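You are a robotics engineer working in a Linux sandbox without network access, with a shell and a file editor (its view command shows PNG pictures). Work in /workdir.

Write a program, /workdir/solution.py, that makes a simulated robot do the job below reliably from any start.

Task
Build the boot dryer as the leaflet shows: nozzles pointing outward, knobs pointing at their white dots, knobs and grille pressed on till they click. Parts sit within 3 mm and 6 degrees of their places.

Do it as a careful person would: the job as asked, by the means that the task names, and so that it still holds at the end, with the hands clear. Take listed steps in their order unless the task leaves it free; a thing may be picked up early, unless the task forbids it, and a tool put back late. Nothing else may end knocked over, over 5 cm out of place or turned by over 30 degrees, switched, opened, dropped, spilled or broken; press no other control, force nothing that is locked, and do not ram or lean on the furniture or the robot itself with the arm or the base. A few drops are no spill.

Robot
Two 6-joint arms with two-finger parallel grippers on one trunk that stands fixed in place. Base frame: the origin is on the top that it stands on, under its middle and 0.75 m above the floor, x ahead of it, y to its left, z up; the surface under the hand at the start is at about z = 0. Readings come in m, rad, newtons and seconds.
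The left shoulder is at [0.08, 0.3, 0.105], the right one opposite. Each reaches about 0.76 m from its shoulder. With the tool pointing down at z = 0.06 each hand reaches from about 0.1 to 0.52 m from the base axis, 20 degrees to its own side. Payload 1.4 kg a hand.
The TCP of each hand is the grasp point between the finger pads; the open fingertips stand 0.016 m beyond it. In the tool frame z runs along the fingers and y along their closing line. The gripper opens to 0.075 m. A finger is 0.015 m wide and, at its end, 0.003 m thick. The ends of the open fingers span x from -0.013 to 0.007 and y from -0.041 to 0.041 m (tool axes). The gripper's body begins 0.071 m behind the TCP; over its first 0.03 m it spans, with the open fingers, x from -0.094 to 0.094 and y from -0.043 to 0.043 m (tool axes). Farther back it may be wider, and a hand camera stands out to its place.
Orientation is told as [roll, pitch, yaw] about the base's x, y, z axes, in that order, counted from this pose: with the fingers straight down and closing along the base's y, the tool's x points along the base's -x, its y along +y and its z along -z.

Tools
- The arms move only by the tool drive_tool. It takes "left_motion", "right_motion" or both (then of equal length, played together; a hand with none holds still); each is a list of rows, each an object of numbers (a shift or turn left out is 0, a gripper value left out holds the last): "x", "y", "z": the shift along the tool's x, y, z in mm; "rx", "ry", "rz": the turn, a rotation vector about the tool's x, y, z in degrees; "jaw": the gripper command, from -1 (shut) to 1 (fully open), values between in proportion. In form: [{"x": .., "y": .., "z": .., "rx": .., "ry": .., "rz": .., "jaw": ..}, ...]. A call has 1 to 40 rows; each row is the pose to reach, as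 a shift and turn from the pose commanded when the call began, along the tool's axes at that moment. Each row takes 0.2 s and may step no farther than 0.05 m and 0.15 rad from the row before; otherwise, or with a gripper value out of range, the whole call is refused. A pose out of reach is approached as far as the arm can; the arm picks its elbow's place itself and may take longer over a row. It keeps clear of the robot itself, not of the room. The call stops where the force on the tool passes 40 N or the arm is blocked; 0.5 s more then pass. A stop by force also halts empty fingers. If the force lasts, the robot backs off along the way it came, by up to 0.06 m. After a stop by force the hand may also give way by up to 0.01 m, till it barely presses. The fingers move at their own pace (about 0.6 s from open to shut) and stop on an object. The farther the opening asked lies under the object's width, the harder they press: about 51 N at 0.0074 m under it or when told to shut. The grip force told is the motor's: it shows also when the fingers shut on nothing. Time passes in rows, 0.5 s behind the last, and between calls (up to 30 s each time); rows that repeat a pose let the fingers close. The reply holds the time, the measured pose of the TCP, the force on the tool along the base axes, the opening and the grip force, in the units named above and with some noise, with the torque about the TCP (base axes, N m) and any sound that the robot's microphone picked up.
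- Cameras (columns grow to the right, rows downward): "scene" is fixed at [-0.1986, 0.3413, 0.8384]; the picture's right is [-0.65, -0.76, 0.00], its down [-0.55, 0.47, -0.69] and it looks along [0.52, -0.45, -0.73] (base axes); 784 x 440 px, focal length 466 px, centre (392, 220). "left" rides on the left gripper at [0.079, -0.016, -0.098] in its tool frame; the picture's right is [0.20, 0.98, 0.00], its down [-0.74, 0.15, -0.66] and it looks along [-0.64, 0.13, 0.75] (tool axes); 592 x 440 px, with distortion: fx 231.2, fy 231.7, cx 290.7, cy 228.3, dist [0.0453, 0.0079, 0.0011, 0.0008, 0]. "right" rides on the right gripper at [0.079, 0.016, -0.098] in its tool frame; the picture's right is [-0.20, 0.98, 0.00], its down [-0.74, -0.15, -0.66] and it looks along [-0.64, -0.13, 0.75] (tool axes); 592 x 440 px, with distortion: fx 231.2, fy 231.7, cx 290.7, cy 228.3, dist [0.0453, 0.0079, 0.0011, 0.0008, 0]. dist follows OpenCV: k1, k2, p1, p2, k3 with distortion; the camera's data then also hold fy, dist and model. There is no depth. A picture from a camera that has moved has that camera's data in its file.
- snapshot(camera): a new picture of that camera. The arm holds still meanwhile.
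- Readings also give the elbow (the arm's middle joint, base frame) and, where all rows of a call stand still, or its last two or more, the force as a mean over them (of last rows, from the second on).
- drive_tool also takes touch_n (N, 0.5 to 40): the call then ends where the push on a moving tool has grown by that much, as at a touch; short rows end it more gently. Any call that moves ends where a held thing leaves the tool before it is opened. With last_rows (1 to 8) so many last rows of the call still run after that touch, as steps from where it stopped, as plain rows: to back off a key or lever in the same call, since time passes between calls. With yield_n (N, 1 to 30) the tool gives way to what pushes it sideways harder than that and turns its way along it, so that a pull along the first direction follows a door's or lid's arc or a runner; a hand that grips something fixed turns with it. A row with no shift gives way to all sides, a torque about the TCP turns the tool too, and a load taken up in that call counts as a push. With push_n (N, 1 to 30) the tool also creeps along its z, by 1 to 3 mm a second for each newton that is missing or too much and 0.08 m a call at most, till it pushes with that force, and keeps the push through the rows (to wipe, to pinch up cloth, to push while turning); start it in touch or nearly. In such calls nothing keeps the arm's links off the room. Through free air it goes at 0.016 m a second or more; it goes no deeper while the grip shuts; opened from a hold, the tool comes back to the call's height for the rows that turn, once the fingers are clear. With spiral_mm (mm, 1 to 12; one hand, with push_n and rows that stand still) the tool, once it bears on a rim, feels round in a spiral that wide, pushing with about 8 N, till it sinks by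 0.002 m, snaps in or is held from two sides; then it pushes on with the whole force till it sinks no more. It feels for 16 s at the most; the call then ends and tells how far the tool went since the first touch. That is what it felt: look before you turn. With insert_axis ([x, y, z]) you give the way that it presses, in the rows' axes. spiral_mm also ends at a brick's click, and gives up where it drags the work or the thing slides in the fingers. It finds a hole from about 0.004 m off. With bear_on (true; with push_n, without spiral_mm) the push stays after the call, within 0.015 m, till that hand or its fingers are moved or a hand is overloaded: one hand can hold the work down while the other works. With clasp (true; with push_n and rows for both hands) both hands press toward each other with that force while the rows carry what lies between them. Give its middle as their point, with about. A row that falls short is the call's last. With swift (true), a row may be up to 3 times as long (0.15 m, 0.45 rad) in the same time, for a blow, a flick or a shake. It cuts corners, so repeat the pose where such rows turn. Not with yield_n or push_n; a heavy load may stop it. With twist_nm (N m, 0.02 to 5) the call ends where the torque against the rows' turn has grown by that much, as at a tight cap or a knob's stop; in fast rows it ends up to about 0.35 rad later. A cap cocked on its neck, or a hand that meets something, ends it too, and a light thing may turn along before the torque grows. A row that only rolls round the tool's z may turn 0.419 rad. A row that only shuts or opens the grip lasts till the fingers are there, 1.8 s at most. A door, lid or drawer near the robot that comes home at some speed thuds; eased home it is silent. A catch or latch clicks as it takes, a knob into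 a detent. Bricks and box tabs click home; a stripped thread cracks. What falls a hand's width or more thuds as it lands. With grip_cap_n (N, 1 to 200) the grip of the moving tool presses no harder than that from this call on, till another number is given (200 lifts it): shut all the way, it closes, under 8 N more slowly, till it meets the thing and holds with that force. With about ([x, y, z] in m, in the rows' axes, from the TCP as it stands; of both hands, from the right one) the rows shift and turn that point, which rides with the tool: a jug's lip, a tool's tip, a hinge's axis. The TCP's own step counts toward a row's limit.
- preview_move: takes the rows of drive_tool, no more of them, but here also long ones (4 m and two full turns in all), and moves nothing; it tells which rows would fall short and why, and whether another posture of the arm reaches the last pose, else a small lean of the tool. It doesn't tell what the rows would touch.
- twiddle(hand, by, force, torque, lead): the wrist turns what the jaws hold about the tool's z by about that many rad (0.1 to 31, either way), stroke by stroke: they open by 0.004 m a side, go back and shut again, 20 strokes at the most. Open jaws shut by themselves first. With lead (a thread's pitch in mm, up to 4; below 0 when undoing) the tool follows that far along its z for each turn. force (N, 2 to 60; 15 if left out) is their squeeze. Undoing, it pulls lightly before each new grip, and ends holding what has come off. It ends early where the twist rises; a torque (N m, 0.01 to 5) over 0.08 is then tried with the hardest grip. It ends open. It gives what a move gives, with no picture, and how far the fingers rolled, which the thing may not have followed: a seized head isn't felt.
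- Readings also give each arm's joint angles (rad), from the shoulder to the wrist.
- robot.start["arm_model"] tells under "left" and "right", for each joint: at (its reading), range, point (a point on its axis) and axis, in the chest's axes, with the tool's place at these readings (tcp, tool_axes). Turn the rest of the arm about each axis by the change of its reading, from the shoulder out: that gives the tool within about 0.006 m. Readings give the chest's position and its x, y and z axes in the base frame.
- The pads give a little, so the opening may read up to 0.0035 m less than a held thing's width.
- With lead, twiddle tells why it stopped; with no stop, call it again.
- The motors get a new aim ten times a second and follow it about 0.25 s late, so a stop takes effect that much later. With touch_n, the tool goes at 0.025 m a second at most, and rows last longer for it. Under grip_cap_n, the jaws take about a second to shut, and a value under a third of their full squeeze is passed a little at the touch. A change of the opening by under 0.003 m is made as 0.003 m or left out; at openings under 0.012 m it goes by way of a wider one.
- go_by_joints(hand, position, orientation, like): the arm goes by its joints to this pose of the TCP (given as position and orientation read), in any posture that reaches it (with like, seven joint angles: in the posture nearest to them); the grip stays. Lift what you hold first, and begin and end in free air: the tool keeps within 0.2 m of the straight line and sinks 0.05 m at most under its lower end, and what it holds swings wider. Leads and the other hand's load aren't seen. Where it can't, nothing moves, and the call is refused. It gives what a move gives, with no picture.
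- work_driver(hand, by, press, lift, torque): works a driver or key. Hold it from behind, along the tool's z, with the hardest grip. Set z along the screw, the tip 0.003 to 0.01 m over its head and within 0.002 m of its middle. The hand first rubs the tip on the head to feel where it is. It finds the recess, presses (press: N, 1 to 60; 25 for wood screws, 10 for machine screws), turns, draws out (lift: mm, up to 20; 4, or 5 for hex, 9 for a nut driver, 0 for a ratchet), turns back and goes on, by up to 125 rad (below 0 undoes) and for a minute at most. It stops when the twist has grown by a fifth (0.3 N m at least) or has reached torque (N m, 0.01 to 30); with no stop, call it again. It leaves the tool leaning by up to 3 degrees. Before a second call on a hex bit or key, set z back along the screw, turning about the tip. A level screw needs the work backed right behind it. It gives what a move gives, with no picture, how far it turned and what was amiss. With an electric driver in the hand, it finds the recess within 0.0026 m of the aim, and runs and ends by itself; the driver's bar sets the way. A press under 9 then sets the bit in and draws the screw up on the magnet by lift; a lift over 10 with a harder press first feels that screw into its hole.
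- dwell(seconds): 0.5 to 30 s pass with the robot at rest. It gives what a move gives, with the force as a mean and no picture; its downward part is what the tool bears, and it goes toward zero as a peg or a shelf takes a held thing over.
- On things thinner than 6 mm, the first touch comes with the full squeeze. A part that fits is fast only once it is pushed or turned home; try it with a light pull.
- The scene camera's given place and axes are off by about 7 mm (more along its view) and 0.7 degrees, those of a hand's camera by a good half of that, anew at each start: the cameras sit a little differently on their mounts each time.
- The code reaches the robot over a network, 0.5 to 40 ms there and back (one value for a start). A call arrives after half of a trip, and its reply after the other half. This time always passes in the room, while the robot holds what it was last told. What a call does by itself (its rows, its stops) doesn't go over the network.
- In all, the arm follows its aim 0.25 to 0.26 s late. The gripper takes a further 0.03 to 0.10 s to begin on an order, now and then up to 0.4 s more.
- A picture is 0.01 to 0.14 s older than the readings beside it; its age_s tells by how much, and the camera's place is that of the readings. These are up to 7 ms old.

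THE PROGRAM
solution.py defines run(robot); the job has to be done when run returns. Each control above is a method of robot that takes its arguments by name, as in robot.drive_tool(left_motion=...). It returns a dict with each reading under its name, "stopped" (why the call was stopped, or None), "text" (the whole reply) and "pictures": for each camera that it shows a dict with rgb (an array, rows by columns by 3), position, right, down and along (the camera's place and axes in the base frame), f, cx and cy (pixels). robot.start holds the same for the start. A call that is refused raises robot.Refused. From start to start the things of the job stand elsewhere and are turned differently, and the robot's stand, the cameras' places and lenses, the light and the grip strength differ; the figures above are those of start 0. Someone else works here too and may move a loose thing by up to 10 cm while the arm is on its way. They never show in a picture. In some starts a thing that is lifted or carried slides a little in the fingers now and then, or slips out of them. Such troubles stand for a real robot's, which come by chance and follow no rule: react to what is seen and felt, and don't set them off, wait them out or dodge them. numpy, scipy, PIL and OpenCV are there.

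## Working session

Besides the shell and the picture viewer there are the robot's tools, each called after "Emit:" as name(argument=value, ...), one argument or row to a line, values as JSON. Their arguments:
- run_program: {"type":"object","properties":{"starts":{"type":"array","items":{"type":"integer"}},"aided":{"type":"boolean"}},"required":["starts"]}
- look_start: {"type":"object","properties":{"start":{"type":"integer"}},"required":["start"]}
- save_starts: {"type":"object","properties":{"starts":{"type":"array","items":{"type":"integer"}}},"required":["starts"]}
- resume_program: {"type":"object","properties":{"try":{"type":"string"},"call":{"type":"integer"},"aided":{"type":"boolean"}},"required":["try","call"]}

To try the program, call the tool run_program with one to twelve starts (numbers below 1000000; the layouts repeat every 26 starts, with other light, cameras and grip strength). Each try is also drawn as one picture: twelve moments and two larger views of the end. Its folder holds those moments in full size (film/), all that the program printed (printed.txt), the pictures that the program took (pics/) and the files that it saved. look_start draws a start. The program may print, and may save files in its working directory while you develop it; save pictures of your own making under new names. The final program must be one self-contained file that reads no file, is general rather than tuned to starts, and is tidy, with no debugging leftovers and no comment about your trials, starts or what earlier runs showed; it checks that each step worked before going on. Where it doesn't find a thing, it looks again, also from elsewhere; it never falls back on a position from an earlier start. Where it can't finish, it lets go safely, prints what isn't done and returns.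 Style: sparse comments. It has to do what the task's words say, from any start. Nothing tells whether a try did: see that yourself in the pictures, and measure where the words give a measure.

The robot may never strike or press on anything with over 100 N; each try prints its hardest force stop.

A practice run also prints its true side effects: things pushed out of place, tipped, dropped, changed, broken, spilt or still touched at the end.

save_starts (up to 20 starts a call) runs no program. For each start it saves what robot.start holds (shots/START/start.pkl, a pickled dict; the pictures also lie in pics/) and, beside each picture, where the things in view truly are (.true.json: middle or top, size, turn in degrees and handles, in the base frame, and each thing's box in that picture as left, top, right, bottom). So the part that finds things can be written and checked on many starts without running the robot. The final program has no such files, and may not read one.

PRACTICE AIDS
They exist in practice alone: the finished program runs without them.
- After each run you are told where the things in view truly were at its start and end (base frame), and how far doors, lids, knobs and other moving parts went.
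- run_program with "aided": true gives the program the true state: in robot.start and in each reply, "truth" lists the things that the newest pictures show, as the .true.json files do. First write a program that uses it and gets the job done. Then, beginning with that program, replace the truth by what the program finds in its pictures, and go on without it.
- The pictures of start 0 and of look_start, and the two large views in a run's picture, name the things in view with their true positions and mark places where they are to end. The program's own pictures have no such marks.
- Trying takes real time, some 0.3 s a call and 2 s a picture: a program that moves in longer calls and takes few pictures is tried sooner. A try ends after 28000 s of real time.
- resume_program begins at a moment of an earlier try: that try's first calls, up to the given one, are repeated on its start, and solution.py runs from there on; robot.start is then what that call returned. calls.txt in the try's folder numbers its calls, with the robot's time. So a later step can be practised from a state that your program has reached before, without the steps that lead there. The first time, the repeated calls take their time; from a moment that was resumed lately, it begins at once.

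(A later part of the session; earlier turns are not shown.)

```bash
cd /workdir; cat src/60_parts.py src/65_scene.py
```

```text
# ---------------------------------------------------------------- the parts and the leaflet's steps

AZIMUTHS, TILTS = np.meshgrid(np.arange(36) * 10 * DEG, np.arange(-29, 31) * 6 * DEG, indexing='ij')


class Hold:
    """The grips, by azimuth and tilt, that pinch a part across a width at a height, at an offset from its axis (mm).

    Flat faces take the azimuth `facing` or its opposite, within a tolerance (degrees). A shallow hold uses
    the very tips of the fingers. A rough hold only serves to move the part about on the table. With a cant
    the fingers lean across their closing line and rock the part over as they shut.
    """

    def __init__(self, shape, width, height, facing=0, tolerance=90, at=(0, 0), cant=0, shallow=False, rough=False):
        self.width, self.point, self.rough = width * MM, np.array([*at, height]) * MM, rough
        self.liking = 0.2 - abs(cant) / 200 if rough else 1
        top = shape.corners[:, 2].max()
        self.opening = min(OPEN, self.width + (0.017 if cant else 0.026))
        self.narrow = min(OPEN, self.width + (0.017 if cant else 0.011))
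        self.parting = OPEN if top > 0.06 else min(OPEN, self.width + 0.014)
        self.pad = (0.012 if shallow else 0.008) * Z
        self.grips = pointing(np.tile(self.point, AZIMUTHS.shape + (1,)), AZIMUTHS, TILTS) @ shift(-self.pad)
        balls = hand_balls('left', self.width)
        room = distance(shape.blocks, apply(self.grips, balls[:, :3])) - balls[:, 3]
        self.allowed = (room > np.where(balls[:, 2] < -0.07, 0.013, -0.002)).all(-1)
        self.depth = top - self.point[2] + 0.012
        askew = np.abs(wrap(AZIMUTHS - facing * DEG, np.pi))
        self.allowed &= askew < (tolerance + 1) * DEG
        self.cost = 0.008 * np.abs(TILTS - 12 * DEG) + (0.02 * askew if tolerance < 90 else 0)
        if shape.sweeps:
            bulge = self.bulge(shape)
            self.allowed &= rough | (bulge < 0.0003)
            self.cost = self.cost + np.minimum(2 * bulge, 0.04)
        self.rock = shift(self.point) @ turn(0, cant * DEG) @ shift(-self.point)
        self.grips = self.rock @ self.grips

    def above_table(self, pose):
        """Which grips keep the hand off the table with the part at this pose."""
        tools = pose @ self.grips
        return (lowest(tools, hand_balls('left', self.width)) > 0.001) & (tools[..., 2, 2] < -0.4)

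    def bulge(self, shape):
        """For each grip, by how much a spout would stand in a finger's way above the pinch."""
        centres, _, radii, _ = (column[shape.sweeps[0][:, 2] > self.point[2]] for column in shape.sweeps)
        centres, balls = apply(inv(self.grips), centres), finger_balls(0)[::2]
        aside = (norm(centres[..., None, ::2] - balls[:, :3:2]) - balls[:, 3] - 0.002).min(-1).clip(0)
        proud = np.abs(centres[..., 1]) + np.sqrt((radii ** 2 - aside ** 2).clip(0)) - self.width / 2
        return np.where(aside < radii, proud + 0.03 * centres[..., 2].clip(None, 0), 0).max(-1, initial=0)


def lying(shape, down):
    """The pose of a shape on the table, its middle over the origin, with this direction pointing down."""
    T = from_twist(np.r_[0, 0, 0, Rotation.align_vectors([-Z], [down])[0].as_rotvec()])
    x, y, _ = apply(T, shape.middle[None])[0]
    return shift([-x, -y, -apply(T, shape.corners)[:, 2].min()]) @ T


class Kind:
    """A sort of part; turns tells how many of its yaws, in steps of ten degrees, look alike.

    Each of its sides is a direction that points down when it has fallen over.
    """

    def __init__(self, name, shape, colour, turns, holds, sides=(), clicks=False, swivels=False):
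        self.name, self.shape, self.colour, self.turns = name, shape, colour, turns
        shape.colour = colour
        self.holds, self.clicks, self.swivels = [Hold(shape, **hold) for hold in holds], clicks, swivels
        self.rests = [np.eye(4)] + [lying(shape, side) for side in sides]
        self.inside, around = shape.probes(0.72), shape.probes(1, 0.016)
        self.around = around[distance(shape.blocks, around) > 0.012]

    def rest(self, pose):
        """The rest that is nearest to a pose."""
        return max(self.rests, key=lambda rest: rest[2, :3] @ pose[2, :3])

    def yaws(self, rest):
        """The headings at which the part looks different in a rest."""
        turns = self.turns if abs(rest[2, 2]) > 0.9 else 1
        return np.arange(0, 359 / turns, 15) * DEG

    def like(self, old, new):
        """A new pose, with the old one's turn about the part's axis where that doesn't show."""
        return new @ turn(2, -heading(inv(old) @ new)) if self.turns == 36 else new

    def spun(self, pose):
        """An upright pose turned in steps through all the part's different looks."""
        return pose @ turn(2, self.yaws(pose)) if lean(pose) < 0.3 else pose[None]


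def nozzle(name, colour, spine, mouth):
    holds = [dict(width=37.5, height=25), dict(width=37.5, height=14, shallow=True),
             dict(width=37.5, height=22, shallow=True, rough=True), dict(width=37, height=38, tolerance=40, rough=True)]
    return Kind(name, nozzle_shape(spine, mouth), colour, 1, holds, [(0.17, 1, 0), (0.17, -1, 0)], swivels=True)


CEDAR = Kind('cedar block', cedar_shape(), 'brown', 2,
             [dict(width=40, height=38, facing=90, tolerance=20), dict(width=14, height=37, tolerance=0, shallow=True),
              *(dict(width=14, height=38, tolerance=0, cant=cant, shallow=True, rough=True)
                for cant in (16, -16, 28, -28)),
              *(dict(width=40, height=height, facing=90, tolerance=0, at=(0, -3), shallow=True, rough=True)
                for height in (8, 22, 37))], [Y, X])
FILTER = Kind('filter', filter_shape(), 'green', 2,
              [dict(width=6, height=19.9, tolerance=0, shallow=True), dict(width=47.6, height=8, shallow=True)])
GRILLE = Kind('grille', grille_shape(), 'white', 36, [dict(width=59.6, height=12, shallow=True)], clicks=True)
HEAT_KNOB = Kind('heat knob', knob_shape(14.5, 13.4, 12.8), 'red', 1, [dict(width=28.8, height=10, shallow=True)],
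                 clicks=True)
TIMER_KNOB = Kind('timer knob', knob_shape(16.9, 16.1, 15.3), 'black', 1, [dict(width=34, height=10, shallow=True)],
                  clicks=True)
CUP = Kind('drip cup', cup_shape(), 'blue', 36, [dict(width=60, height=8, shallow=True)])
TUBE = Kind('air tube', tube_shape(94.7, 19.1, 18.2), 'white', 36, [dict(width=38, height=50)], [X])
EXTENSION = Kind('extension', tube_shape(72, 18.8, 18.7), 'blue', 36, [dict(width=38, height=32)], [X])
BOOT = nozzle('boot nozzle', 'black', [(3.37, 51), (11.1, 63.5), (40.05, 86.05)], 0)
SHOE = nozzle('shoe nozzle', 'orange', [(3.53, 45.2), (9.3, 53.4), (34.4, 69.7)], 8.8)


@dataclass(eq=False)
class Part:
    """One of the parts; a cramped one stands so near the robot that the robot is asked about each grip."""
    kind: Kind
    pose: np.ndarray
    place: 'Place' = None
    cramped: bool = False

    @property
    def blocks(self):
        """The blocks that bound it; a loose part's are given the wider a berth the higher they are."""
        berth = 0 if self.place else 0.06
        return [(T, half + berth * T[2, 3], corner + berth * T[2, 3])
                for T, half, corner in self.kind.shape.blocks_at(self.pose)]


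@dataclass(eq=False)
class Place:
    """Where a part belongs in the dryer's frame, and the height of its foot as it starts to go on."""
    kind: Kind
    x: float
    y: float
    seat: float
    entry: float
    yaw: float = 0.0
    below: 'Place' = None
    part: Part = None
    tries: int = 0
    setbacks: int = 0
    sound: bool = False
    done: bool = False

    @property
    def depth(self):
        return (self.entry - self.seat) * MM

    def pose(self):
        return standing(self.x * MM, self.y * MM, self.yaw, self.seat * MM)


def leaflet_steps():
    left = np.pi / 2
    cups = [Place(CUP, x, y, DECK, SPIGOT_TOP) for x, y in SPIGOTS]
    tubes = [Place(TUBE, cup.x, cup.y, DECK + 14, SPIGOT_TOP, below=cup) for cup in cups]

    def on(kind, below, shoulder):
        seat = below.seat + shoulder
        return Place(kind, below.x, below.y, seat, seat + 20, np.sign(below.y) * left, below)

    extensions = [on(EXTENSION, tube, 75) for tube in tubes[:2]]
    well = Place(FILTER, WELL_X, 0, 38, 56, left)
    return [[Place(CEDAR, SLOT_X, 0, 28.5, DECK, left), well],
            [Place(GRILLE, WELL_X, 0, DECK, 58, below=well)],
            [Place(HEAT_KNOB, HEAT_X, 0, DECK, 57, left), Place(TIMER_KNOB, TIMER_X, 0, DECK, 57, left)],
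            cups, tubes, extensions,
            [on(BOOT, extension, 52) for extension in extensions],
            [on(SHOE, tube, 75) for tube in tubes[2:]]]


# ---------------------------------------------------------------- planning

PARKED = np.array([0, -0.7, 1.75, 1.15, 0, 0])
LOOK_HEIGHT = 0.13


def overlook(tools, level=False):
    return backed_off(tools, np.maximum(1.05 * (LOOK_HEIGHT - tools[..., 2, 3]), 0.06), level)


@dataclass
class Move:
    """One carry of a part: the arm, its grip, and the pose to reach, on the table or in the dryer's frame."""
    score: float
    part: Part
    hand: str
    hold: Hold
    grip: np.ndarray
    target: np.ndarray
    place: Place = None
    held: np.ndarray = None
    gripped: np.ndarray = None


def best_of(moves):
    return max((move for move in moves if move and move.score > 0), key=lambda move: move.score, default=None)


def merit(hold, take, give):
    """Favours room at both ends and upright fingers."""
    least = np.minimum(take, give)
    return np.where(least > 0.002, 0.06 + least.clip(None, 0.015) + 0.2 * (take + give) - hold.cost, -1)


class Planner:
    """Knows what stands where, and chooses grips that have room both at the start and at the goal."""

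    def __init__(self, calibration, arms):
        self.calibration, self.arms = calibration, arms
        self.steps, self.parts, self.room, self.leaflet = leaflet_steps(), [], {}, None
        self.banned = {hand: [] for hand in arms}
        self.keep_off, self.swivel = KEEP_OFF, False
        self.rng = np.random.default_rng(0)

    def open_places(self):
        return [place for step in self.steps for place in step if not place.done]

    def bulk(self, hand, q):
        return Space(self.calibration, hand, [], OPEN).balls(self.calibration.frames(hand, q))

    def blocks(self, hand, without=(), other_parked=True):
        """Everything but the table and the dryer."""
        other = next(arm for arm in self.arms.values() if arm.hand != hand)
        centres, radii = self.bulk(other.hand, PARKED if other_parked else other.q)
        blocks = [slab(centre - r, centre + r, r) for centre, r in zip(centres, radii) if r > 0.01]
        return sum([part.blocks for part in self.parts if part not in without] + list(self.room.values()), blocks)

    def space(self, hand, gap, part=None, held=None):
        """The free space of a hand that holds part at pose held in the tool frame, or nothing."""
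        probes = np.zeros((0, 3)) if held is None else apply(held, part.kind.shape.probes())
        blocks = self.blocks(hand, [part], False) + DRYER.blocks_at(self.calibration.dryer) + [TABLE]
        return Space(self.calibration, hand, blocks, gap, probes)

    def rate(self, hand, hold, gap, blocks, keep_off, floor, tools, wanted, lifts, level=False):
        """The least room, among blocks and to the joints' limits, as each wanted tool pose is raised or left."""
        arm, height = self.arms[hand], lowest(tools, hand_balls(hand, gap)) - floor
        wanted = wanted & (height > -0.002)
        for tool in self.banned[hand]:
            wanted &= norm(((tools - tool) * [1, 1, 1, 15]).reshape(wanted.shape + (-1,))) > 0.3
        tools, score = tools[wanted], np.full(wanted.shape, -1.0)
        postures = [arm.joints(raised(tools, lift)) for lift in lifts]
        room = np.min([(joint_room(hand, q) - 0.035) / 6 for q in postures], 0)
        room[room < -0.002] = -1
        room = np.minimum(room, np.maximum(1.5 * height, 6 * height - 0.006)[wanted])
        ways_out = [backed_off(tools, 0.025, level), backed_off(tools, 0.045, level), overlook(tools, level)]
        for away in ways_out + [raised(tools, 0.04)] * (floor == 0):
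            postures.append(arm.joints(away))
            way = (self.calibration.tool(hand, postures[-1]) - tools)[:, :3, 3]
            sideways = np.abs((way * tools[:, :3, 1]).sum(1))
            slips_off = (sideways < (gap - hold.width) / 2 - 0.003) | (way[:, 2] > hold.depth)
            meant = (away - tools)[:, :3, 3]
            room[~(slips_off & ((way * meant).sum(1) > 0.4 * norm(meant) ** 2))] = -1
        space = Space(self.calibration, hand, blocks, gap, keep_off=keep_off)
        for q in postures:
            live = room > -0.005
            room[live] = np.minimum(room[live], space.clearance(q[live]))
        score[wanted] = room
        return score

    def rate_on_table(self, hand, hold, tools, wanted, *without, cramped=False):
        blocks = self.blocks(hand, without) + DRYER.blocks_at(self.calibration.dryer)
        gap, keep_off = (hold.narrow, -0.002) if cramped else (hold.opening, self.keep_off)
        return self.rate(hand, hold, gap, blocks, keep_off, 0, tools, wanted & (tools[..., 2, 2] < -0.4), [0])

    def rate_on_dryer(self, hand, hold, tools, wanted, place, *without, levels=(False, True)):
        dryer = self.calibration.dryer
        blocks = self.blocks(hand, [*without, place.below and place.below.part])
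        blocks += [block for block in DRYER.blocks_at(dryer)[2:] if norm((block[0] - dryer @ place.pose())[:2, 3]) > MM]
        wanted = wanted & (tools[..., 2, 0] < 0.3) & (tools[..., 2, 2] < 0.2)
        lifts = [0] if place.part else [0, place.depth, place.depth + 0.016]
        terms = hand, hold, hold.parting, blocks, self.keep_off, DECK * MM, tools, wanted, lifts
        return np.max([self.rate(*terms, level) for level in levels if place.kind.swivels or not level], 0)

    def room_at(self, move, tool, place, levels=(False, True)):
        if place:
            return self.rate_on_dryer(move.hand, move.hold, tool[None], True, place, move.part, levels=levels)[0]
        return self.rate_on_table(move.hand, move.hold, tool[None], True, move.part, cramped=move.part.cramped)[0]

    def leaves_level(self, move, tool):
        """Whether the hand had better come to and leave a seated nozzle on the level."""
        place = move.part.place
        if not place or not place.kind.swivels:
            return False
        return self.room_at(move, tool, place, [False]) < min(0.006, self.room_at(move, tool, place, [True]))

    def retarget(self, move):
        """Turns the goal to the nearest yaw that will do and has room for the grip as it really is."""
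        kind = move.part.kind
        angles = wrap(np.linspace(0, 2 * np.pi, 36 if kind.swivels else kind.turns, endpoint=False))
        tools = self.calibration.dryer @ move.target @ turn(2, angles) @ inv(move.held)
        room = self.rate_on_dryer(move.hand, move.hold, tools, True, move.place, move.part)
        if room.max() < -0.003:
            raise Failed(f'the {kind.name} has shifted too far in the fingers')
        enough = 0.001 if kind.swivels else 0.008
        move.target = move.target @ turn(2, angles[np.argmax(room.clip(None, enough) - 0.002 * np.abs(angles))])

    @staticmethod
    def screen(arm, gap, tools, score):
        """Keeps those of the best grips that the robot allows; one that it only just allows scores low."""
        kept = np.full(score.shape, -1.0)
        for k in sorted(zip(*np.nonzero(score > 0.002)), key=lambda k: -score[k])[:80]:
            if all(arm.reaches(backed_off(tools[k], by), gap) for by in (0.003, 0.04)):
                kept[k] = score[k] + 0.003 if arm.reaches(backed_off(tools[k], -0.005), gap) else 0.003
        return kept

    def rate_take(self, hand, hold, part, *without):
        """Scores of the grips on a loose part; low where the camera would not see it."""
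        tools = part.pose @ hold.grips
        score = self.rate_on_table(hand, hold, tools, hold.allowed, part, *without, cramped=part.cramped)
        if part.cramped:
            score = self.screen(self.arms[hand], hold.narrow, tools, score)
        good = score > 0.003
        eyes = (np.array([overlook(tools[good]), backed_off(tools[good], 0.037)]) @ MOUNT[hand])[..., :3, 3]
        rays = between(apply(part.pose, hold.point[None]), eyes, 10)
        hidden = distance(self.blocks(hand, [part, *without]), rays).min((0, 1)) < 0.003
        score[good] = np.where(hidden, 0.003, score[good])
        return score

    def rate_give(self, hand, hold, place):
        """Scores of the grips at a place, each for the best of the yaws that will do, and those yaws."""
        swivel = self.swivel and place.kind.swivels
        tools = self.calibration.dryer @ place.pose() @ hold.grips
        score = self.rate_on_dryer(hand, hold, tools, (hold.allowed | swivel) & (not hold.rough), place)
        steps = np.arange(-17, 19) if swivel else np.arange(0, 36, 36 // place.kind.turns)
        rolled = np.array([np.roll(score, -k, 0) for k in steps])
        if swivel:
            rolled = rolled.clip(None, 0.015) * (1 - np.abs(steps) / 24)[:, None, None]
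        return np.where(hold.allowed, rolled.max(0), -1), steps[rolled.argmax(0)] * 10 * DEG

    def direct(self, parts, places):
        """Pairs the parts with the places; gives the easiest move of the best pairing, or None."""
        moves = {}
        for hand, hold in itertools.product(self.arms, places[0].kind.holds):
            takes = {part: self.rate_take(hand, hold, part) for part in parts}
            for place in places if any(take.max() > 0 for take in takes.values()) else ():
                give, yaws = self.rate_give(hand, hold, place)
                for part, take in takes.items():
                    score = merit(hold, take, give)
                    k = np.unravel_index(score.argmax(), score.shape)
                    move = Move(score[k], part, hand, hold, hold.grips[k], place.pose() @ turn(2, yaws[k]), place)
                    moves[part, place] = best_of([move, moves.get((part, place))])
        orders = itertools.permutations(places + [None] * (len(parts) - len(places)))
        pairings = [list(filter(None, map(moves.get, zip(parts, order)))) for order in orders]
        return best_of(max(pairings, key=lambda pairing: sum(move.score for move in pairing)))

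    def reseat(self, place):
        """The move that turns a part on its seat the farthest toward its proper yaw."""
        dryer, part, moves = self.calibration.dryer, place.part, []
        off = wrap(heading(dryer @ place.pose()) - heading(part.pose), 2 * np.pi / place.kind.turns)
        start = inv(dryer) @ standing(*(dryer @ place.pose())[:2, 3], heading(part.pose), place.seat * MM)
        for hand, hold in itertools.product(self.arms, place.kind.holds):
            score = self.rate_on_dryer(hand, hold, dryer @ start @ hold.grips, not hold.rough, place, part)
            least = np.where(hold.allowed, score, -1)
            for k in range(1, int(abs(off) / DEG / 10) + 2):
                least = np.minimum(least, np.roll(score, -k * int(np.sign(off)), 0))
                best = merit(hold, least, least)
                target = start @ turn(2, np.clip(off, -10 * k * DEG, 10 * k * DEG))
                moves.append(Move(best.max() * k, part, hand, hold, hold.grips[best == best.max()][0], target, place))
        return best_of(moves)

    def free_spots(self, part, count, rest=np.eye(4)):
        """Poses on the table with room all round."""
        size = np.abs(apply(rest, part.kind.shape.corners)[:, :2]).max()
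        spots = self.rng.uniform(self.bounds[0] + [0.1, 0.07, 0.012], self.bounds[1] - [0.1, 0.07, -0.012], (4000, 3))
        blocks = self.blocks('left', [part]) + STAND + DRYER.blocks_at(self.calibration.dryer)
        spots = spots[distance(blocks, spots, 0.1) > size + 0.025][:count]
        return shift(spots * [1, 1, 0]) @ turn(2, self.rng.uniform(-np.pi, np.pi, len(spots))) @ rest

    def at_spots(self, hand, hold, score, spots, part):
        """For each spot the best of some grips that have this score elsewhere, and the room at both ends."""
        best = np.where(len(spots) and hold.above_table(spots[0]), merit(hold, score, score), -1).ravel()
        good = np.flatnonzero(best > 0)
        if not len(good):
            return np.full(len(spots), -1.0), spots
        good = good[np.argsort(self.rng.uniform(0, 0.01, len(good)) - best[good])[:12]]
        grips = hold.grips.reshape(-1, 4, 4)[good]
        there = self.rate_on_table(hand, hold, spots[:, None] @ grips, True, part)
        both = np.minimum(there, score.ravel()[good]) + 0.1 * there
        return both.max(1), grips[both.argmax(1)]

    def relay(self, part, places, spots=None):
        """The best move of a part to a free spot from which it can go to one of the places, or else be stood up."""
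        options = list(itertools.product(self.arms, part.kind.holds))
        takes = [self.rate_take(hand, hold, part) for hand, hold in options]
        if np.max(takes) < 0.002:
            return None
        spots = self.free_spots(part, 600) if spots is None else spots
        gives = [np.max([self.rate_give(hand, hold, place)[0] for place in places], 0) if places else
                 0.015 * (hold.allowed & hold.above_table(np.eye(4))) for hand, hold in options]
        onward = np.max([self.at_spots(*option, give, spots, part)[0] for option, give in zip(options, gives)], 0)
        spots, onward, moves = spots[onward > 0.007], onward[onward > 0.007], []
        for (hand, hold), take in zip(options, takes) if len(spots) else ():
            score, grips = self.at_spots(hand, hold, take, spots, part)
            way = norm(spots[:, :3, 3] - part.pose[:3, 3])
            score = np.where(score > 0.002, np.minimum(score, onward) + 0.3 * (score + onward) + 0.01 * (1.5 - way), -1)
            best = score.argmax()
            moves.append(Move(score[best] * hold.liking, part, hand, hold, grips[best], spots[best]))
        return best_of(moves)

    def unblock(self, part):
        """The best move of a neighbour that keeps the fingers from a part."""
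        near = [other for other in self.parts
                if other is not part and not other.place and norm((other.pose - part.pose)[:3, 3]) < 0.17]
        options = list(itertools.product(self.arms, part.kind.holds))

        def room(*group):
            return max(self.rate_take(*option, part, *group).max() for option in options)

        groups, gain = [*itertools.combinations(near, 1), *itertools.combinations(near, 2)], max(room(), 0) + 0.004
        for other in (other for group in groups if room(*group) > gain for other in group):
            spots = self.free_spots(other, 800)
            spots = spots[norm(spots[:, :3, 3] - part.pose[:3, 3]) > 0.18]
            move = self.relay(other, [place for place in self.open_places() if place.kind is other.kind], spots)
            if move:
                return move
        return None

    def options(self, places):
        """Moves toward filling these places, the simplest first; None where a way is shut."""
        for place in places:
            if place.part:
                yield self.reseat(place)
        places = [place for place in places if not place.part]
        for kind in dict.fromkeys(place.kind for place in places):
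            parts = [part for part in self.parts if part.kind is kind and not part.place]
            free = [place for place in places if place.kind is kind]
            if kind.swivels:
                self.swivel = False
                free = [min(free, key=lambda place: sum((self.rate_give(hand, kind.holds[0], place)[0] > 0).sum()
                                                        for hand in self.arms))]
            for self.swivel in (False, True)[:1 + kind.swivels]:
                yield self.direct(parts, free)
                yield best_of(self.relay(part, free) for part in parts)
            self.swivel = True
            for part in parts:
                if lean(part.pose) > 0.3:
                    yield self.relay(part, [], self.free_spots(part, 600, kind.rest(part.pose)))
            yield best_of(self.unblock(part) for part in parts)

    def choose(self, places):
        """The next move; failing that with less room to the robot, and then also of those that went wrong."""
        for _ in range(1 + any(self.banned.values())):
            for self.keep_off in (KEEP_OFF, KEEP_OFF - 0.003, 0.005):
                for move in filter(None, self.options(places)):
                    return move
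                for part in self.parts:
                    part.cramped |= distance(STAND, part.pose[:3, 3], 0.2) < 0.11
            self.banned = {hand: [] for hand in self.arms}
        return None
```

```bash
cd /workdir; cat src/70_finding.py src/20_vision.py
```

```text
# ---------------------------------------------------------------- finding things

CELL = 0.005
FLOOR = grid(np.arange(-0.1, 0.9, CELL), np.arange(-1, 0.9, CELL), [0.0])[:, :, 0]


def worth(colour):
    """What each label tells about a point being inside a thing of this colour."""
    table = np.zeros(len(LABEL), np.float32)
    table[[LABEL['wood'], LABEL[colour]]] = -2, 1
    return table


def table_bounds(views):
    """The lowest and the highest corner of the table top."""
    wood = np.any([view.lookup(view.labels, FLOOR, LABEL['unseen']) == LABEL['wood'] for view in views], 0)
    cells = FLOOR[cv2.morphologyEx(wood.astype(np.uint8), cv2.MORPH_OPEN, np.ones((7, 7))) > 0]
    if len(cells) < 2000:
        raise Failed('the table is not in sight')
    low, high = np.percentile(cells, [0.1, 99.9], 0)
    return np.array([low, np.maximum(high, SHOULDER['left'][:3, 3] * Y + 0.05 * Y)])


def likeliest(views, colour, points, places, bias=0):
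    """Of many places (x, y, yaw) of a big thing, the one where its points show its colour best."""
    poses = shift(places * [1, 1, 0]) @ turn(2, places[:, 2])
    points = apply(poses, points)
    score = sum(worth(colour)[view.lookup(view.labels, points, LABEL['unseen'])].mean(1) for view in views)
    return poses[np.argmax(score / len(views) + bias)]


def dryer_by_colour(view, guess, doubt):
    steps = np.linspace(-1, 1, 31) * min(3 * doubt, 0.25)
    places = grid(steps, steps, np.arange(-5, 6) * min(7 * DEG, doubt)).reshape(-1, 3)
    deck = grid(np.linspace(-110, 110, 6), np.linspace(-125, 125, 6), [DECK]).reshape(-1, 3) * MM
    bias = -0.03 * (norm(places[:, :2]) / doubt) ** 2
    return likeliest([view], 'black', deck, places + [*guess[:2, 3], heading(guess)], bias)


def find_leaflet(views, dryer):
    """The leaflet stands at the front of the bright patch behind the dryer where no wood shows."""
    x, y = dryer[:2, 3]
    places = grid(x + np.arange(0.1, 0.36, 0.008), y + np.arange(-0.25, 0.25, 0.01), np.arange(-2, 3) * 4 * DEG)
    places = places.reshape(-1, 3)
    face = apply(LEAFLET.blocks[0][0], grid([-1], np.linspace(-0.97, 0.97, 11), [-0.97, -0.8, -0.5]).reshape(-1, 3)
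                 * LEAFLET.blocks[0][1])
    pose = likeliest(views, 'white', face, places, -2 * places[:, 0])
    sights = [(view, inv(view.pose), [(DRYER, inv(view.pose) @ dryer)]) for view in views]
    return fit(LEAFLET, pose, spread_of([0.015, 0.015, 0.001], 0.003, 0.05), sights, (14, 10, 6, 4, 3))


class Evidence:
    """For each colour, how well the pictures agree that a point over the table is in an unknown thing."""

    LEVEL = 0.01

    def __init__(self, views, bounds, known):
        """known lists the shape, the pose and the colours of things that are accounted for."""
        self.low = bounds[0] + [0, 0, self.LEVEL / 2]
        axes = [np.arange(a, b, CELL) for a, b in zip(*bounds[:, :2])] + [np.arange(self.low[2], 0.1, self.LEVEL)]
        self.points = grid(*axes)
        self.votes = np.zeros((len(LABEL),) + self.points.shape[:3], np.float32)
        for view in views:
            labels = view.labels.copy()
            for shape, pose, colours in known:
                outline = np.zeros_like(labels)
                view.paint(outline, shape, inv(view.pose) @ pose, 1)
                outline = cv2.dilate(outline, np.ones((5, 5), np.uint8)) > 0
                labels[outline & np.isin(labels, [LABEL[colour] for colour in colours])] = LABEL['unseen']
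            weight = 1 / (0.5 + (norm(self.points[:, :, :1] - view.pose[:3, 3]) / 0.35) ** 2)
            seen = view.lookup(labels, self.points, LABEL['unseen'])
            for label, votes in enumerate(self.votes[:-1]):
                votes += weight * (seen == label)

    def peaks(self, kind, rest, count, allowed):
        """The best few poses for a part in a rest on the allowed cells: its colour within it and free air round it."""
        total = self.votes.sum(0) + 0.3
        coloured = np.tensordot(worth(kind.colour), self.votes, 1) / total
        empty = np.minimum((4 * self.votes[LABEL['wood']] + 0.3) / total - 1, 0)
        nx, ny, nz = total.shape
        poses = turn(2, kind.yaws(rest)) @ rest
        scores = np.zeros((len(poses), nx, ny), np.float32)
        for volume, probes in ((coloured, kind.inside), (empty, kind.around)):
            volume = np.pad(volume, ((24, 24), (24, 24), (0, 0)), 'edge')
            for score, pose in zip(scores, poses):
                cells = np.rint(apply(pose, probes) / [CELL, CELL, self.LEVEL] + [24, 24, -0.5]).astype(int)
                cells = cells[(cells[:, 2] >= 0) & (cells[:, 2] < nz)]
                for i, j, k in cells:
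                    score += volume[i:i + nx, j:j + ny, k] / len(cells)
        floor, found = self.points[:, :, 0], []
        best = np.where(allowed, scores.max(0), -3)
        for _ in range(count):
            i, j = np.unravel_index(best.argmax(), best.shape)
            found.append((best[i, j], shift(floor[i, j] * [1, 1, 0]) @ poses[scores[:, i, j].argmax()]))
            best[norm(floor - floor[i, j]) < 0.035] = -3
        return found


def shown_share(view, shape, T, blockers):
    """The share of a shape's edges that nothing hides and that lie in the picture."""
    eye = inv(T)[:3, 3]
    points, _, _, shown = shape.edges(eye)
    return len(visible_edges(view, shape, T, blockers)[0]) / (1 + (~shape.hides(eye, points[shown])).sum())


def confirm(shape, poses, views, others):
    """The best of some poses, fitted to the pictures that show it largest, and the share of edges that match."""
    middle, sights = apply(poses[0], shape.middle[None]), []
    for view in sorted(views, key=lambda view: norm(middle[0] - view.pose[:3, 3]) / view.focal[0]):
        if len(sights) < 4 and view.lookup(view.free, middle, 0)[0]:
            blockers = [(other, inv(view.pose) @ there) for other, there in others]
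            if shown_share(view, shape, inv(view.pose) @ poses[0], blockers) > 0.35:
                sights.append((view, inv(view.pose), blockers))
    if not sights:
        return poses[0], 0
    if lean(poses[0]) > 0.3:
        poses = [poses[0], *leanings(shape, poses[0], sights)]
    fits = max(([fit(shape, pose, on_table(pose, 0.004, 0.15), [sight], (6, 4, 3, 2)) for sight in sights]
                for pose in poses), key=lambda fits: sum(found.score for found in fits))
    twist = np.average([to_twist(inv(fits[0].pose) @ found.pose) for found in fits], 0,
                       [found.hits * found.share ** 2 + 1e-6 for found in fits])
    return fits[0].pose @ from_twist(twist), np.mean(sorted(found.share for found in fits)[-2:])


def leanings(shape, pose, sights):
    """Ways in which a part may lie, flat or propped up, as the pictures suggest."""
    middle, rng = shift(apply(pose, shape.middle[None])[0]), np.random.default_rng(0)
    ground = apply(pose, shape.corners)[:, 2].min()
    for way, (view, back, blockers) in itertools.product([0 * X, *circle(4)], sights[:2]):
        start = middle @ from_twist(np.r_[0, 0, 0, 0.45 * way]) @ inv(middle) @ pose
        start = raised(start, ground - apply(start, shape.corners)[:, 2].min())
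        found = view.pose @ search_fit(shape, view, back @ start, on_table(start, 0.005, 0.2), rng, blockers).pose
        ray = (middle - view.pose)[:3, 3]
        found = shift(ray / ray[2] * (ground - apply(found, shape.corners)[:, 2].min())) @ found
        yield fit(shape, found, on_table(found, 0.005, 0.2), sights).pose


def on_table(pose, position, yaw):
    """The spread of a thing that may have slid and turned; unless it stands on the table, it may lean too."""
    height, tilt = (0.0012, 0.003) if lean(pose) < 0.05 and pose[2, 3] < 0.01 else (0.5 * position, yaw)
    A = adjoint(inv(pose) @ shift(apply(pose, 0.03 * Z[None])[0]))
    return A @ spread_of([position, position, height], tilt, yaw) @ A.T


# ---------------------------------------------------------------- pictures

# Log ratios of red and of blue to green, and log green, all relative to the table's wood; then their spreads.
COLOURS = {'wood': [(0, 0, -0.1), (0.035, 0.045, 0.35)],
           'black': [(-0.15, 0.27, -0.95), (0.06, 0.07, 0.35)],
           'white': [(-0.17, 0.27, 0.15), (0.045, 0.05, 0.3)],
           'blue': [(-0.5, 0.68, -0.75), (0.17, 0.13, 0.4)],
           'green': [(-0.62, -0.05, -0.3), (0.16, 0.1, 0.3)],
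           'orange': [(0.54, -0.46, -0.47), (0.08, 0.22, 0.35)],
           'brown': [(0.25, -0.06, -0.54), (0.05, 0.045, 0.3)],
           'red': [(0.8, 0.19, -0.85), (0.2, 0.08, 0.4)]}
GREYS, WARM = ('black', 'white', 'green'), ('orange', 'brown', 'red')
LABEL = {name: k for k, name in enumerate([*COLOURS, 'other', 'unseen'])}


class View:
    """A picture with its lens: `image` has heightened colours, `free` marks usable pixels, `pose` is calibrated."""

    def __init__(self, camera, picture):
        self.camera = camera
        self.rgb = picture['rgb']
        plain = self.smooth()
        self.image = 2.5 * plain - 1.5 * plain.mean(2, keepdims=True)
        self.focal = np.array([picture['f'], picture.get('fy', picture['f'])])
        self.centre = np.array([picture['cx'], picture['cy']]) - 0.5
        self.dist = np.array(picture.get('dist', np.zeros(5)), float)
        self.read = shift(picture['position'])
        axes = np.array([picture['right'], picture['down'], picture['along']]).T
        self.read[:3, :3] = Rotation.from_matrix(axes).as_matrix()
        self.pose, self.q, self.way = self.read, None, None
        self.free, self.masks = np.ones(self.rgb.shape[:2], np.uint8), {}

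    def smooth(self):
        return cv2.GaussianBlur(self.rgb.astype(np.float32), (0, 0), 0.7)

    @cached_property
    def labels(self):
        """The colour that each pixel has."""
        red, green, blue = np.moveaxis(np.log(self.smooth() + 6), 2, 0)
        tone = np.array([red - green, blue - green, green])
        wood = (np.abs(tone[0] - 0.25) < 0.15) & (np.abs(tone[1] + 0.45) < 0.25)
        tone -= np.median(tone[:, wood], 1)[:, None, None] if wood.any() else 0
        cost = [sum(((layer - m) / s) ** 2 + 2 * np.log(s) for layer, m, s in zip(tone, mean, spread))
                for mean, spread in COLOURS.values()]
        labels = np.argmin(cost + [np.zeros_like(red)], 0).astype(np.uint8)
        return np.where(self.free, labels, LABEL['unseen']).astype(np.uint8)

    def may_be(self, colour):
        """For each pixel, whether a thing of this colour could look like that."""
        if colour not in self.masks:
            family = GREYS if colour in GREYS else WARM if colour in WARM else (colour,)
            unlike = np.isin(self.labels, [LABEL[other] for other in COLOURS if other not in family])
            self.masks[colour] = (~unlike).astype(np.uint8) * 255
        return self.masks[colour]

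    def lookup(self, image, points, outside):
        """The values of an image at points in the room."""
        seen = apply(inv(self.pose), points)
        u, v = np.moveaxis(np.rint(self.pixels(seen)).astype(int), -1, 0)
        h, w = image.shape
        inside = (seen[..., 2] > 0.02) & (u >= 0) & (u < w) & (v >= 0) & (v < h)
        return np.where(inside, image[v.clip(0, h - 1), u.clip(0, w - 1)], outside)

    def pixels(self, points):
        depth = np.maximum(points[..., 2], 1e-3)
        x, y = (points[..., 0] / depth).clip(-3, 3), (points[..., 1] / depth).clip(-3, 3)
        k1, k2, p1, p2, k3 = self.dist
        r2 = x * x + y * y
        k = 1 + r2 * (k1 + r2 * (k2 + r2 * k3))
        return np.stack([x * k + 2 * p1 * x * y + p2 * (r2 + 2 * x * x),
                         y * k + p1 * (r2 + 2 * y * y) + 2 * p2 * x * y], -1) * self.focal + self.centre

    def usable(self, uv):
        h, w = self.free.shape
        u, v = np.moveaxis(np.rint(uv).astype(int), -1, 0)
        return (u > 2) & (u < w - 3) & (v > 3) & (v < h - 3) & (self.free[v.clip(0, h - 1), u.clip(0, w - 1)] > 0)

    def on_screen(self, points, normals):
        """Pixels of edge points, their normals in the picture, and pixels per metre along these."""
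        uv = self.pixels(points)
        tangent = unit(self.pixels(points + 1e-4 * np.cross(normals, unit(points))) - uv)
        across = np.c_[tangent[:, 1], -tangent[:, 0]]
        scale = ((self.pixels(points + 1e-4 * normals) - uv) * across).sum(1) / 1e-4
        return uv, across * np.sign(scale)[:, None], np.abs(scale)

    def blot(self, centres, radii):
        """Marks what these balls cover as unusable."""
        seen = apply(inv(self.pose), centres)
        for (u, v), depth, r in zip(self.pixels(seen), seen[:, 2], radii):
            if depth > 0.12:
                cv2.circle(self.free, (round(u), round(v)), round((r + 0.006) * self.focal[0] / depth), 0, -1)

    def paint(self, canvas, shape, T, value):
        """Fills the outline of a shape at pose T in the camera's frame."""
        for corners, _ in shape.solids:
            points = apply(T, corners)
            if points[:, 2].min() > 0.005:
                hull = cv2.convexHull(np.rint(self.pixels(points) * 8).astype(np.int32))
                cv2.fillConvexPoly(canvas, hull, value, shift=3)


def sample(image, uv):
    uv = uv.astype(np.float32)
    return cv2.remap(image, uv[..., 0], uv[..., 1], cv2.INTER_LINEAR, borderMode=cv2.BORDER_REPLICATE)


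def find_steps(view, uv, across, sign, reach, colour):
    """Offset and weight of the likeliest step along each short line; outlines have the colour on their inside."""
    if not len(uv):
        return np.zeros(0), np.zeros(0)
    k = np.arange(-reach - 1.5, reach + 1.6, 0.5)
    line = uv[:, None] + k[:, None] * across[:, None]
    beside = np.c_[-across[:, 1], across[:, 0]][:, None]
    profile = sum(sample(view.image, line + j * beside) for j in (-1, 0, 1)) / 3
    step, k = profile[:, 4:] - profile[:, :-4], k[2:-2]
    size = np.where(sign[:, None] == 0, np.sqrt((step ** 2).mean(2)), np.maximum(step.mean(2) * sign[:, None], 0))
    mid = size[:, 1:-1]
    peak = 1.0 * ((mid >= size[:, :-2]) & (mid > size[:, 2:]))
    if colour:
        inside = sample(view.may_be(colour), line[:, 3:-3] - 2.2 * across[:, None]) / 255
        peak *= np.where(sign[:, None] == 0, 0.2 + 0.8 * inside, 1)
    each, best = np.arange(len(uv)), (peak * mid / (mid + 12) * np.exp(-0.5 * (k[1:-1] / reach) ** 2)).argmax(1)
    a, b, c = (size[each, best + j] for j in range(3))
    offset = k[best + 1] + 0.25 * (a - c) / np.minimum(a - 2 * b + c, -1e-6)
    return offset, peak[each, best] * (b > 3) * b ** 2 / (b ** 2 + 100)


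def visible_edges(view, shape, T, blockers=()):
    eye = inv(T)[:3, 3]
    points, normals, sign, shown = shape.edges(eye)
    seen = apply(T, points)
    keep = np.flatnonzero(shown & (seen[:, 2] > 0.03) & view.usable(view.pixels(seen)))
    keep = keep[~shape.hides(eye, points[keep])]
    for other, pose in blockers:
        back = inv(pose)
        keep = keep[~other.hides(back[:3, 3], apply(back, seen[keep]), 1 * MM)]
    return seen[keep], normals[keep] @ T[:3, :3].T, sign[keep]


class Edges:
    """A shape's edges at pose T in the camera's frame, matched to the picture within reach pixels.

    A small twist x of the shape in the camera's frame should make `rows @ x` equal `offset`.
    """

    def __init__(self, view, shape, T, reach, blockers=()):
        points, normals, sign = visible_edges(view, shape, T, blockers)
        self.uv, across, scale = view.on_screen(points, normals)
        self.offset, self.weight = find_steps(view, self.uv, across, sign, reach, shape.colour)
        self.rows = np.c_[normals, np.cross(points, normals)] * scale[:, None]
        self.hits = (self.weight * np.exp(-0.5 * (self.offset / 0.8) ** 2)).sum()


@dataclass
class Fit:
    pose: np.ndarray
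    information: np.ndarray
    hits: float
    count: int
    surprise: float

    @property
    def share(self):
        return self.hits / (self.count + 5)

    @property
    def score(self):
        return self.hits - 0.35 * self.count - self.surprise


def fit(shape, pose, spread, sights, reaches=(6, 4, 3, 2, 2), start=np.zeros(6)):
    """Refines a pose on the edges in one or more pictures, beginning a twist away from it.

    spread is the covariance of a twist in the shape's own frame. Each sight is a view, the transform from
    the pose's frame to its camera, and the (shape, pose in that camera) pairs that may be in the way.
    """
    prior, total, pose = np.linalg.inv(spread), start, pose @ from_twist(start)
    for reach in reaches:
        found = [Edges(view, shape, T @ pose, reach, blockers) for view, T, blockers in sights]
        rows = np.concatenate([e.rows @ adjoint(T @ pose) for e, (_, T, _) in zip(found, sights)])
        offset = np.concatenate([e.offset for e in found])
        weight = np.concatenate([e.weight for e in found])
        x = np.zeros(6)
        for scale in reach / np.array([1.5, 2.5, 3.5, 4]):
            w = weight / (1 + ((offset - rows @ x) / scale) ** 2) ** 2 / max(scale, 1) ** 2
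            information = rows.T @ (rows * w[:, None])
            x = np.linalg.solve(information + prior, rows.T @ (w * offset) - prior @ total)
        pose, total = pose @ from_twist(x), total + x
    found = [Edges(view, shape, T @ pose, 2, blockers) for view, T, blockers in sights]
    hits, count = sum(e.hits for e in found), sum(len(e.offset) for e in found)
    return Fit(pose, information, hits, count, total @ prior @ total)


@lru_cache(1)
def edge_maps(view):
    """How well each pixel matches an edge of each of 16 directions: signed ones first, then either sign."""
    smooth = cv2.GaussianBlur(np.log(np.maximum(view.image.mean(2), 0) + 20), (0, 0), 1.2)
    gx, gy = cv2.Sobel(smooth, cv2.CV_32F, 1, 0) / 8, cv2.Sobel(smooth, cv2.CV_32F, 0, 1) / 8
    size = np.hypot(gx, gy) + 1e-6
    gain = size / (size + 0.02) * (view.free > 0)
    maps = []
    for dx, dy, _ in turn(2, np.arange(16) * np.pi / 8)[:, :3, 0].tolist():
        match = np.maximum((gx * dx + gy * dy) / size, 0) ** 2
        maps.append(cv2.GaussianBlur(cv2.dilate(match * match * match * gain, np.ones((3, 3))), (0, 0), 1.5))
    maps = np.pad((255 * np.array(maps)).astype(np.uint8), ((0, 0), (1, 1), (1, 1)))
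    return np.r_[maps, np.maximum(maps, np.roll(maps, 8, 0))]


def best_guesses(view, shape, T, twists, count, blockers=()):
    """Of many small twists of a shape at pose T in the camera's frame, those that fit best and differ."""
    points, normals, sign = visible_edges(view, shape, T, blockers)
    if len(points) < 8:
        return twists[:1]
    some = slice(None, None, 1 + len(points) // 200)
    points, normals, sign = points[some], normals[some], sign[some]
    across = view.on_screen(points, normals)[1]
    layer = np.rint(np.arctan2(across[:, 1], across[:, 0]) * 8 / np.pi + 8 * (sign < 0)).astype(int) % 16
    moves = shift(twists[:, :3])
    moves[:, :3, :3] = Rotation.from_rotvec(twists[:, 3:]).as_matrix()
    uv = view.pixels(apply(T @ moves @ inv(T), points))
    u, v = np.moveaxis(np.rint(uv).astype(int) + 1, -1, 0)
    maps = edge_maps(view)
    score = maps[layer + 16 * (sign == 0), v.clip(0, maps.shape[1] - 1), u.clip(0, maps.shape[2] - 1)].mean(1)
    chosen = []
    for _ in range(count):
        chosen.append(score.argmax())
        score[norm(uv[:, ::8] - uv[chosen[-1], ::8]).mean(1) < 5] = -1
    return twists[chosen]


def search_fit(shape, view, T, spread, rng, blockers=()):
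    """Fits a shape near pose T in the camera's frame, from several starts where that pose is unsure."""
    starts, reaches = [np.zeros(6)], [(5, 3, 2, 2)]
    if np.sqrt(spread.diagonal()[:3].max()) * view.focal[0] / norm(T[:3, 3]) > 2:
        twists = rng.multivariate_normal(np.zeros(6), 1.5 * spread, 4000)
        starts += list(best_guesses(view, shape, T, twists, 5, blockers))
        reaches = [(8, 6, 4, 3, 2, 2), (4, 3, 2, 2)]
    return max((fit(shape, T, 4 * spread, [(view, np.eye(4), blockers)], reach, start)
                for start in starts for reach in reaches), key=lambda found: found.score)


def spread_of(position, tilt, yaw):
    return np.diag(np.r_[np.broadcast_to(position, 3), tilt, tilt, yaw] ** 2)
```

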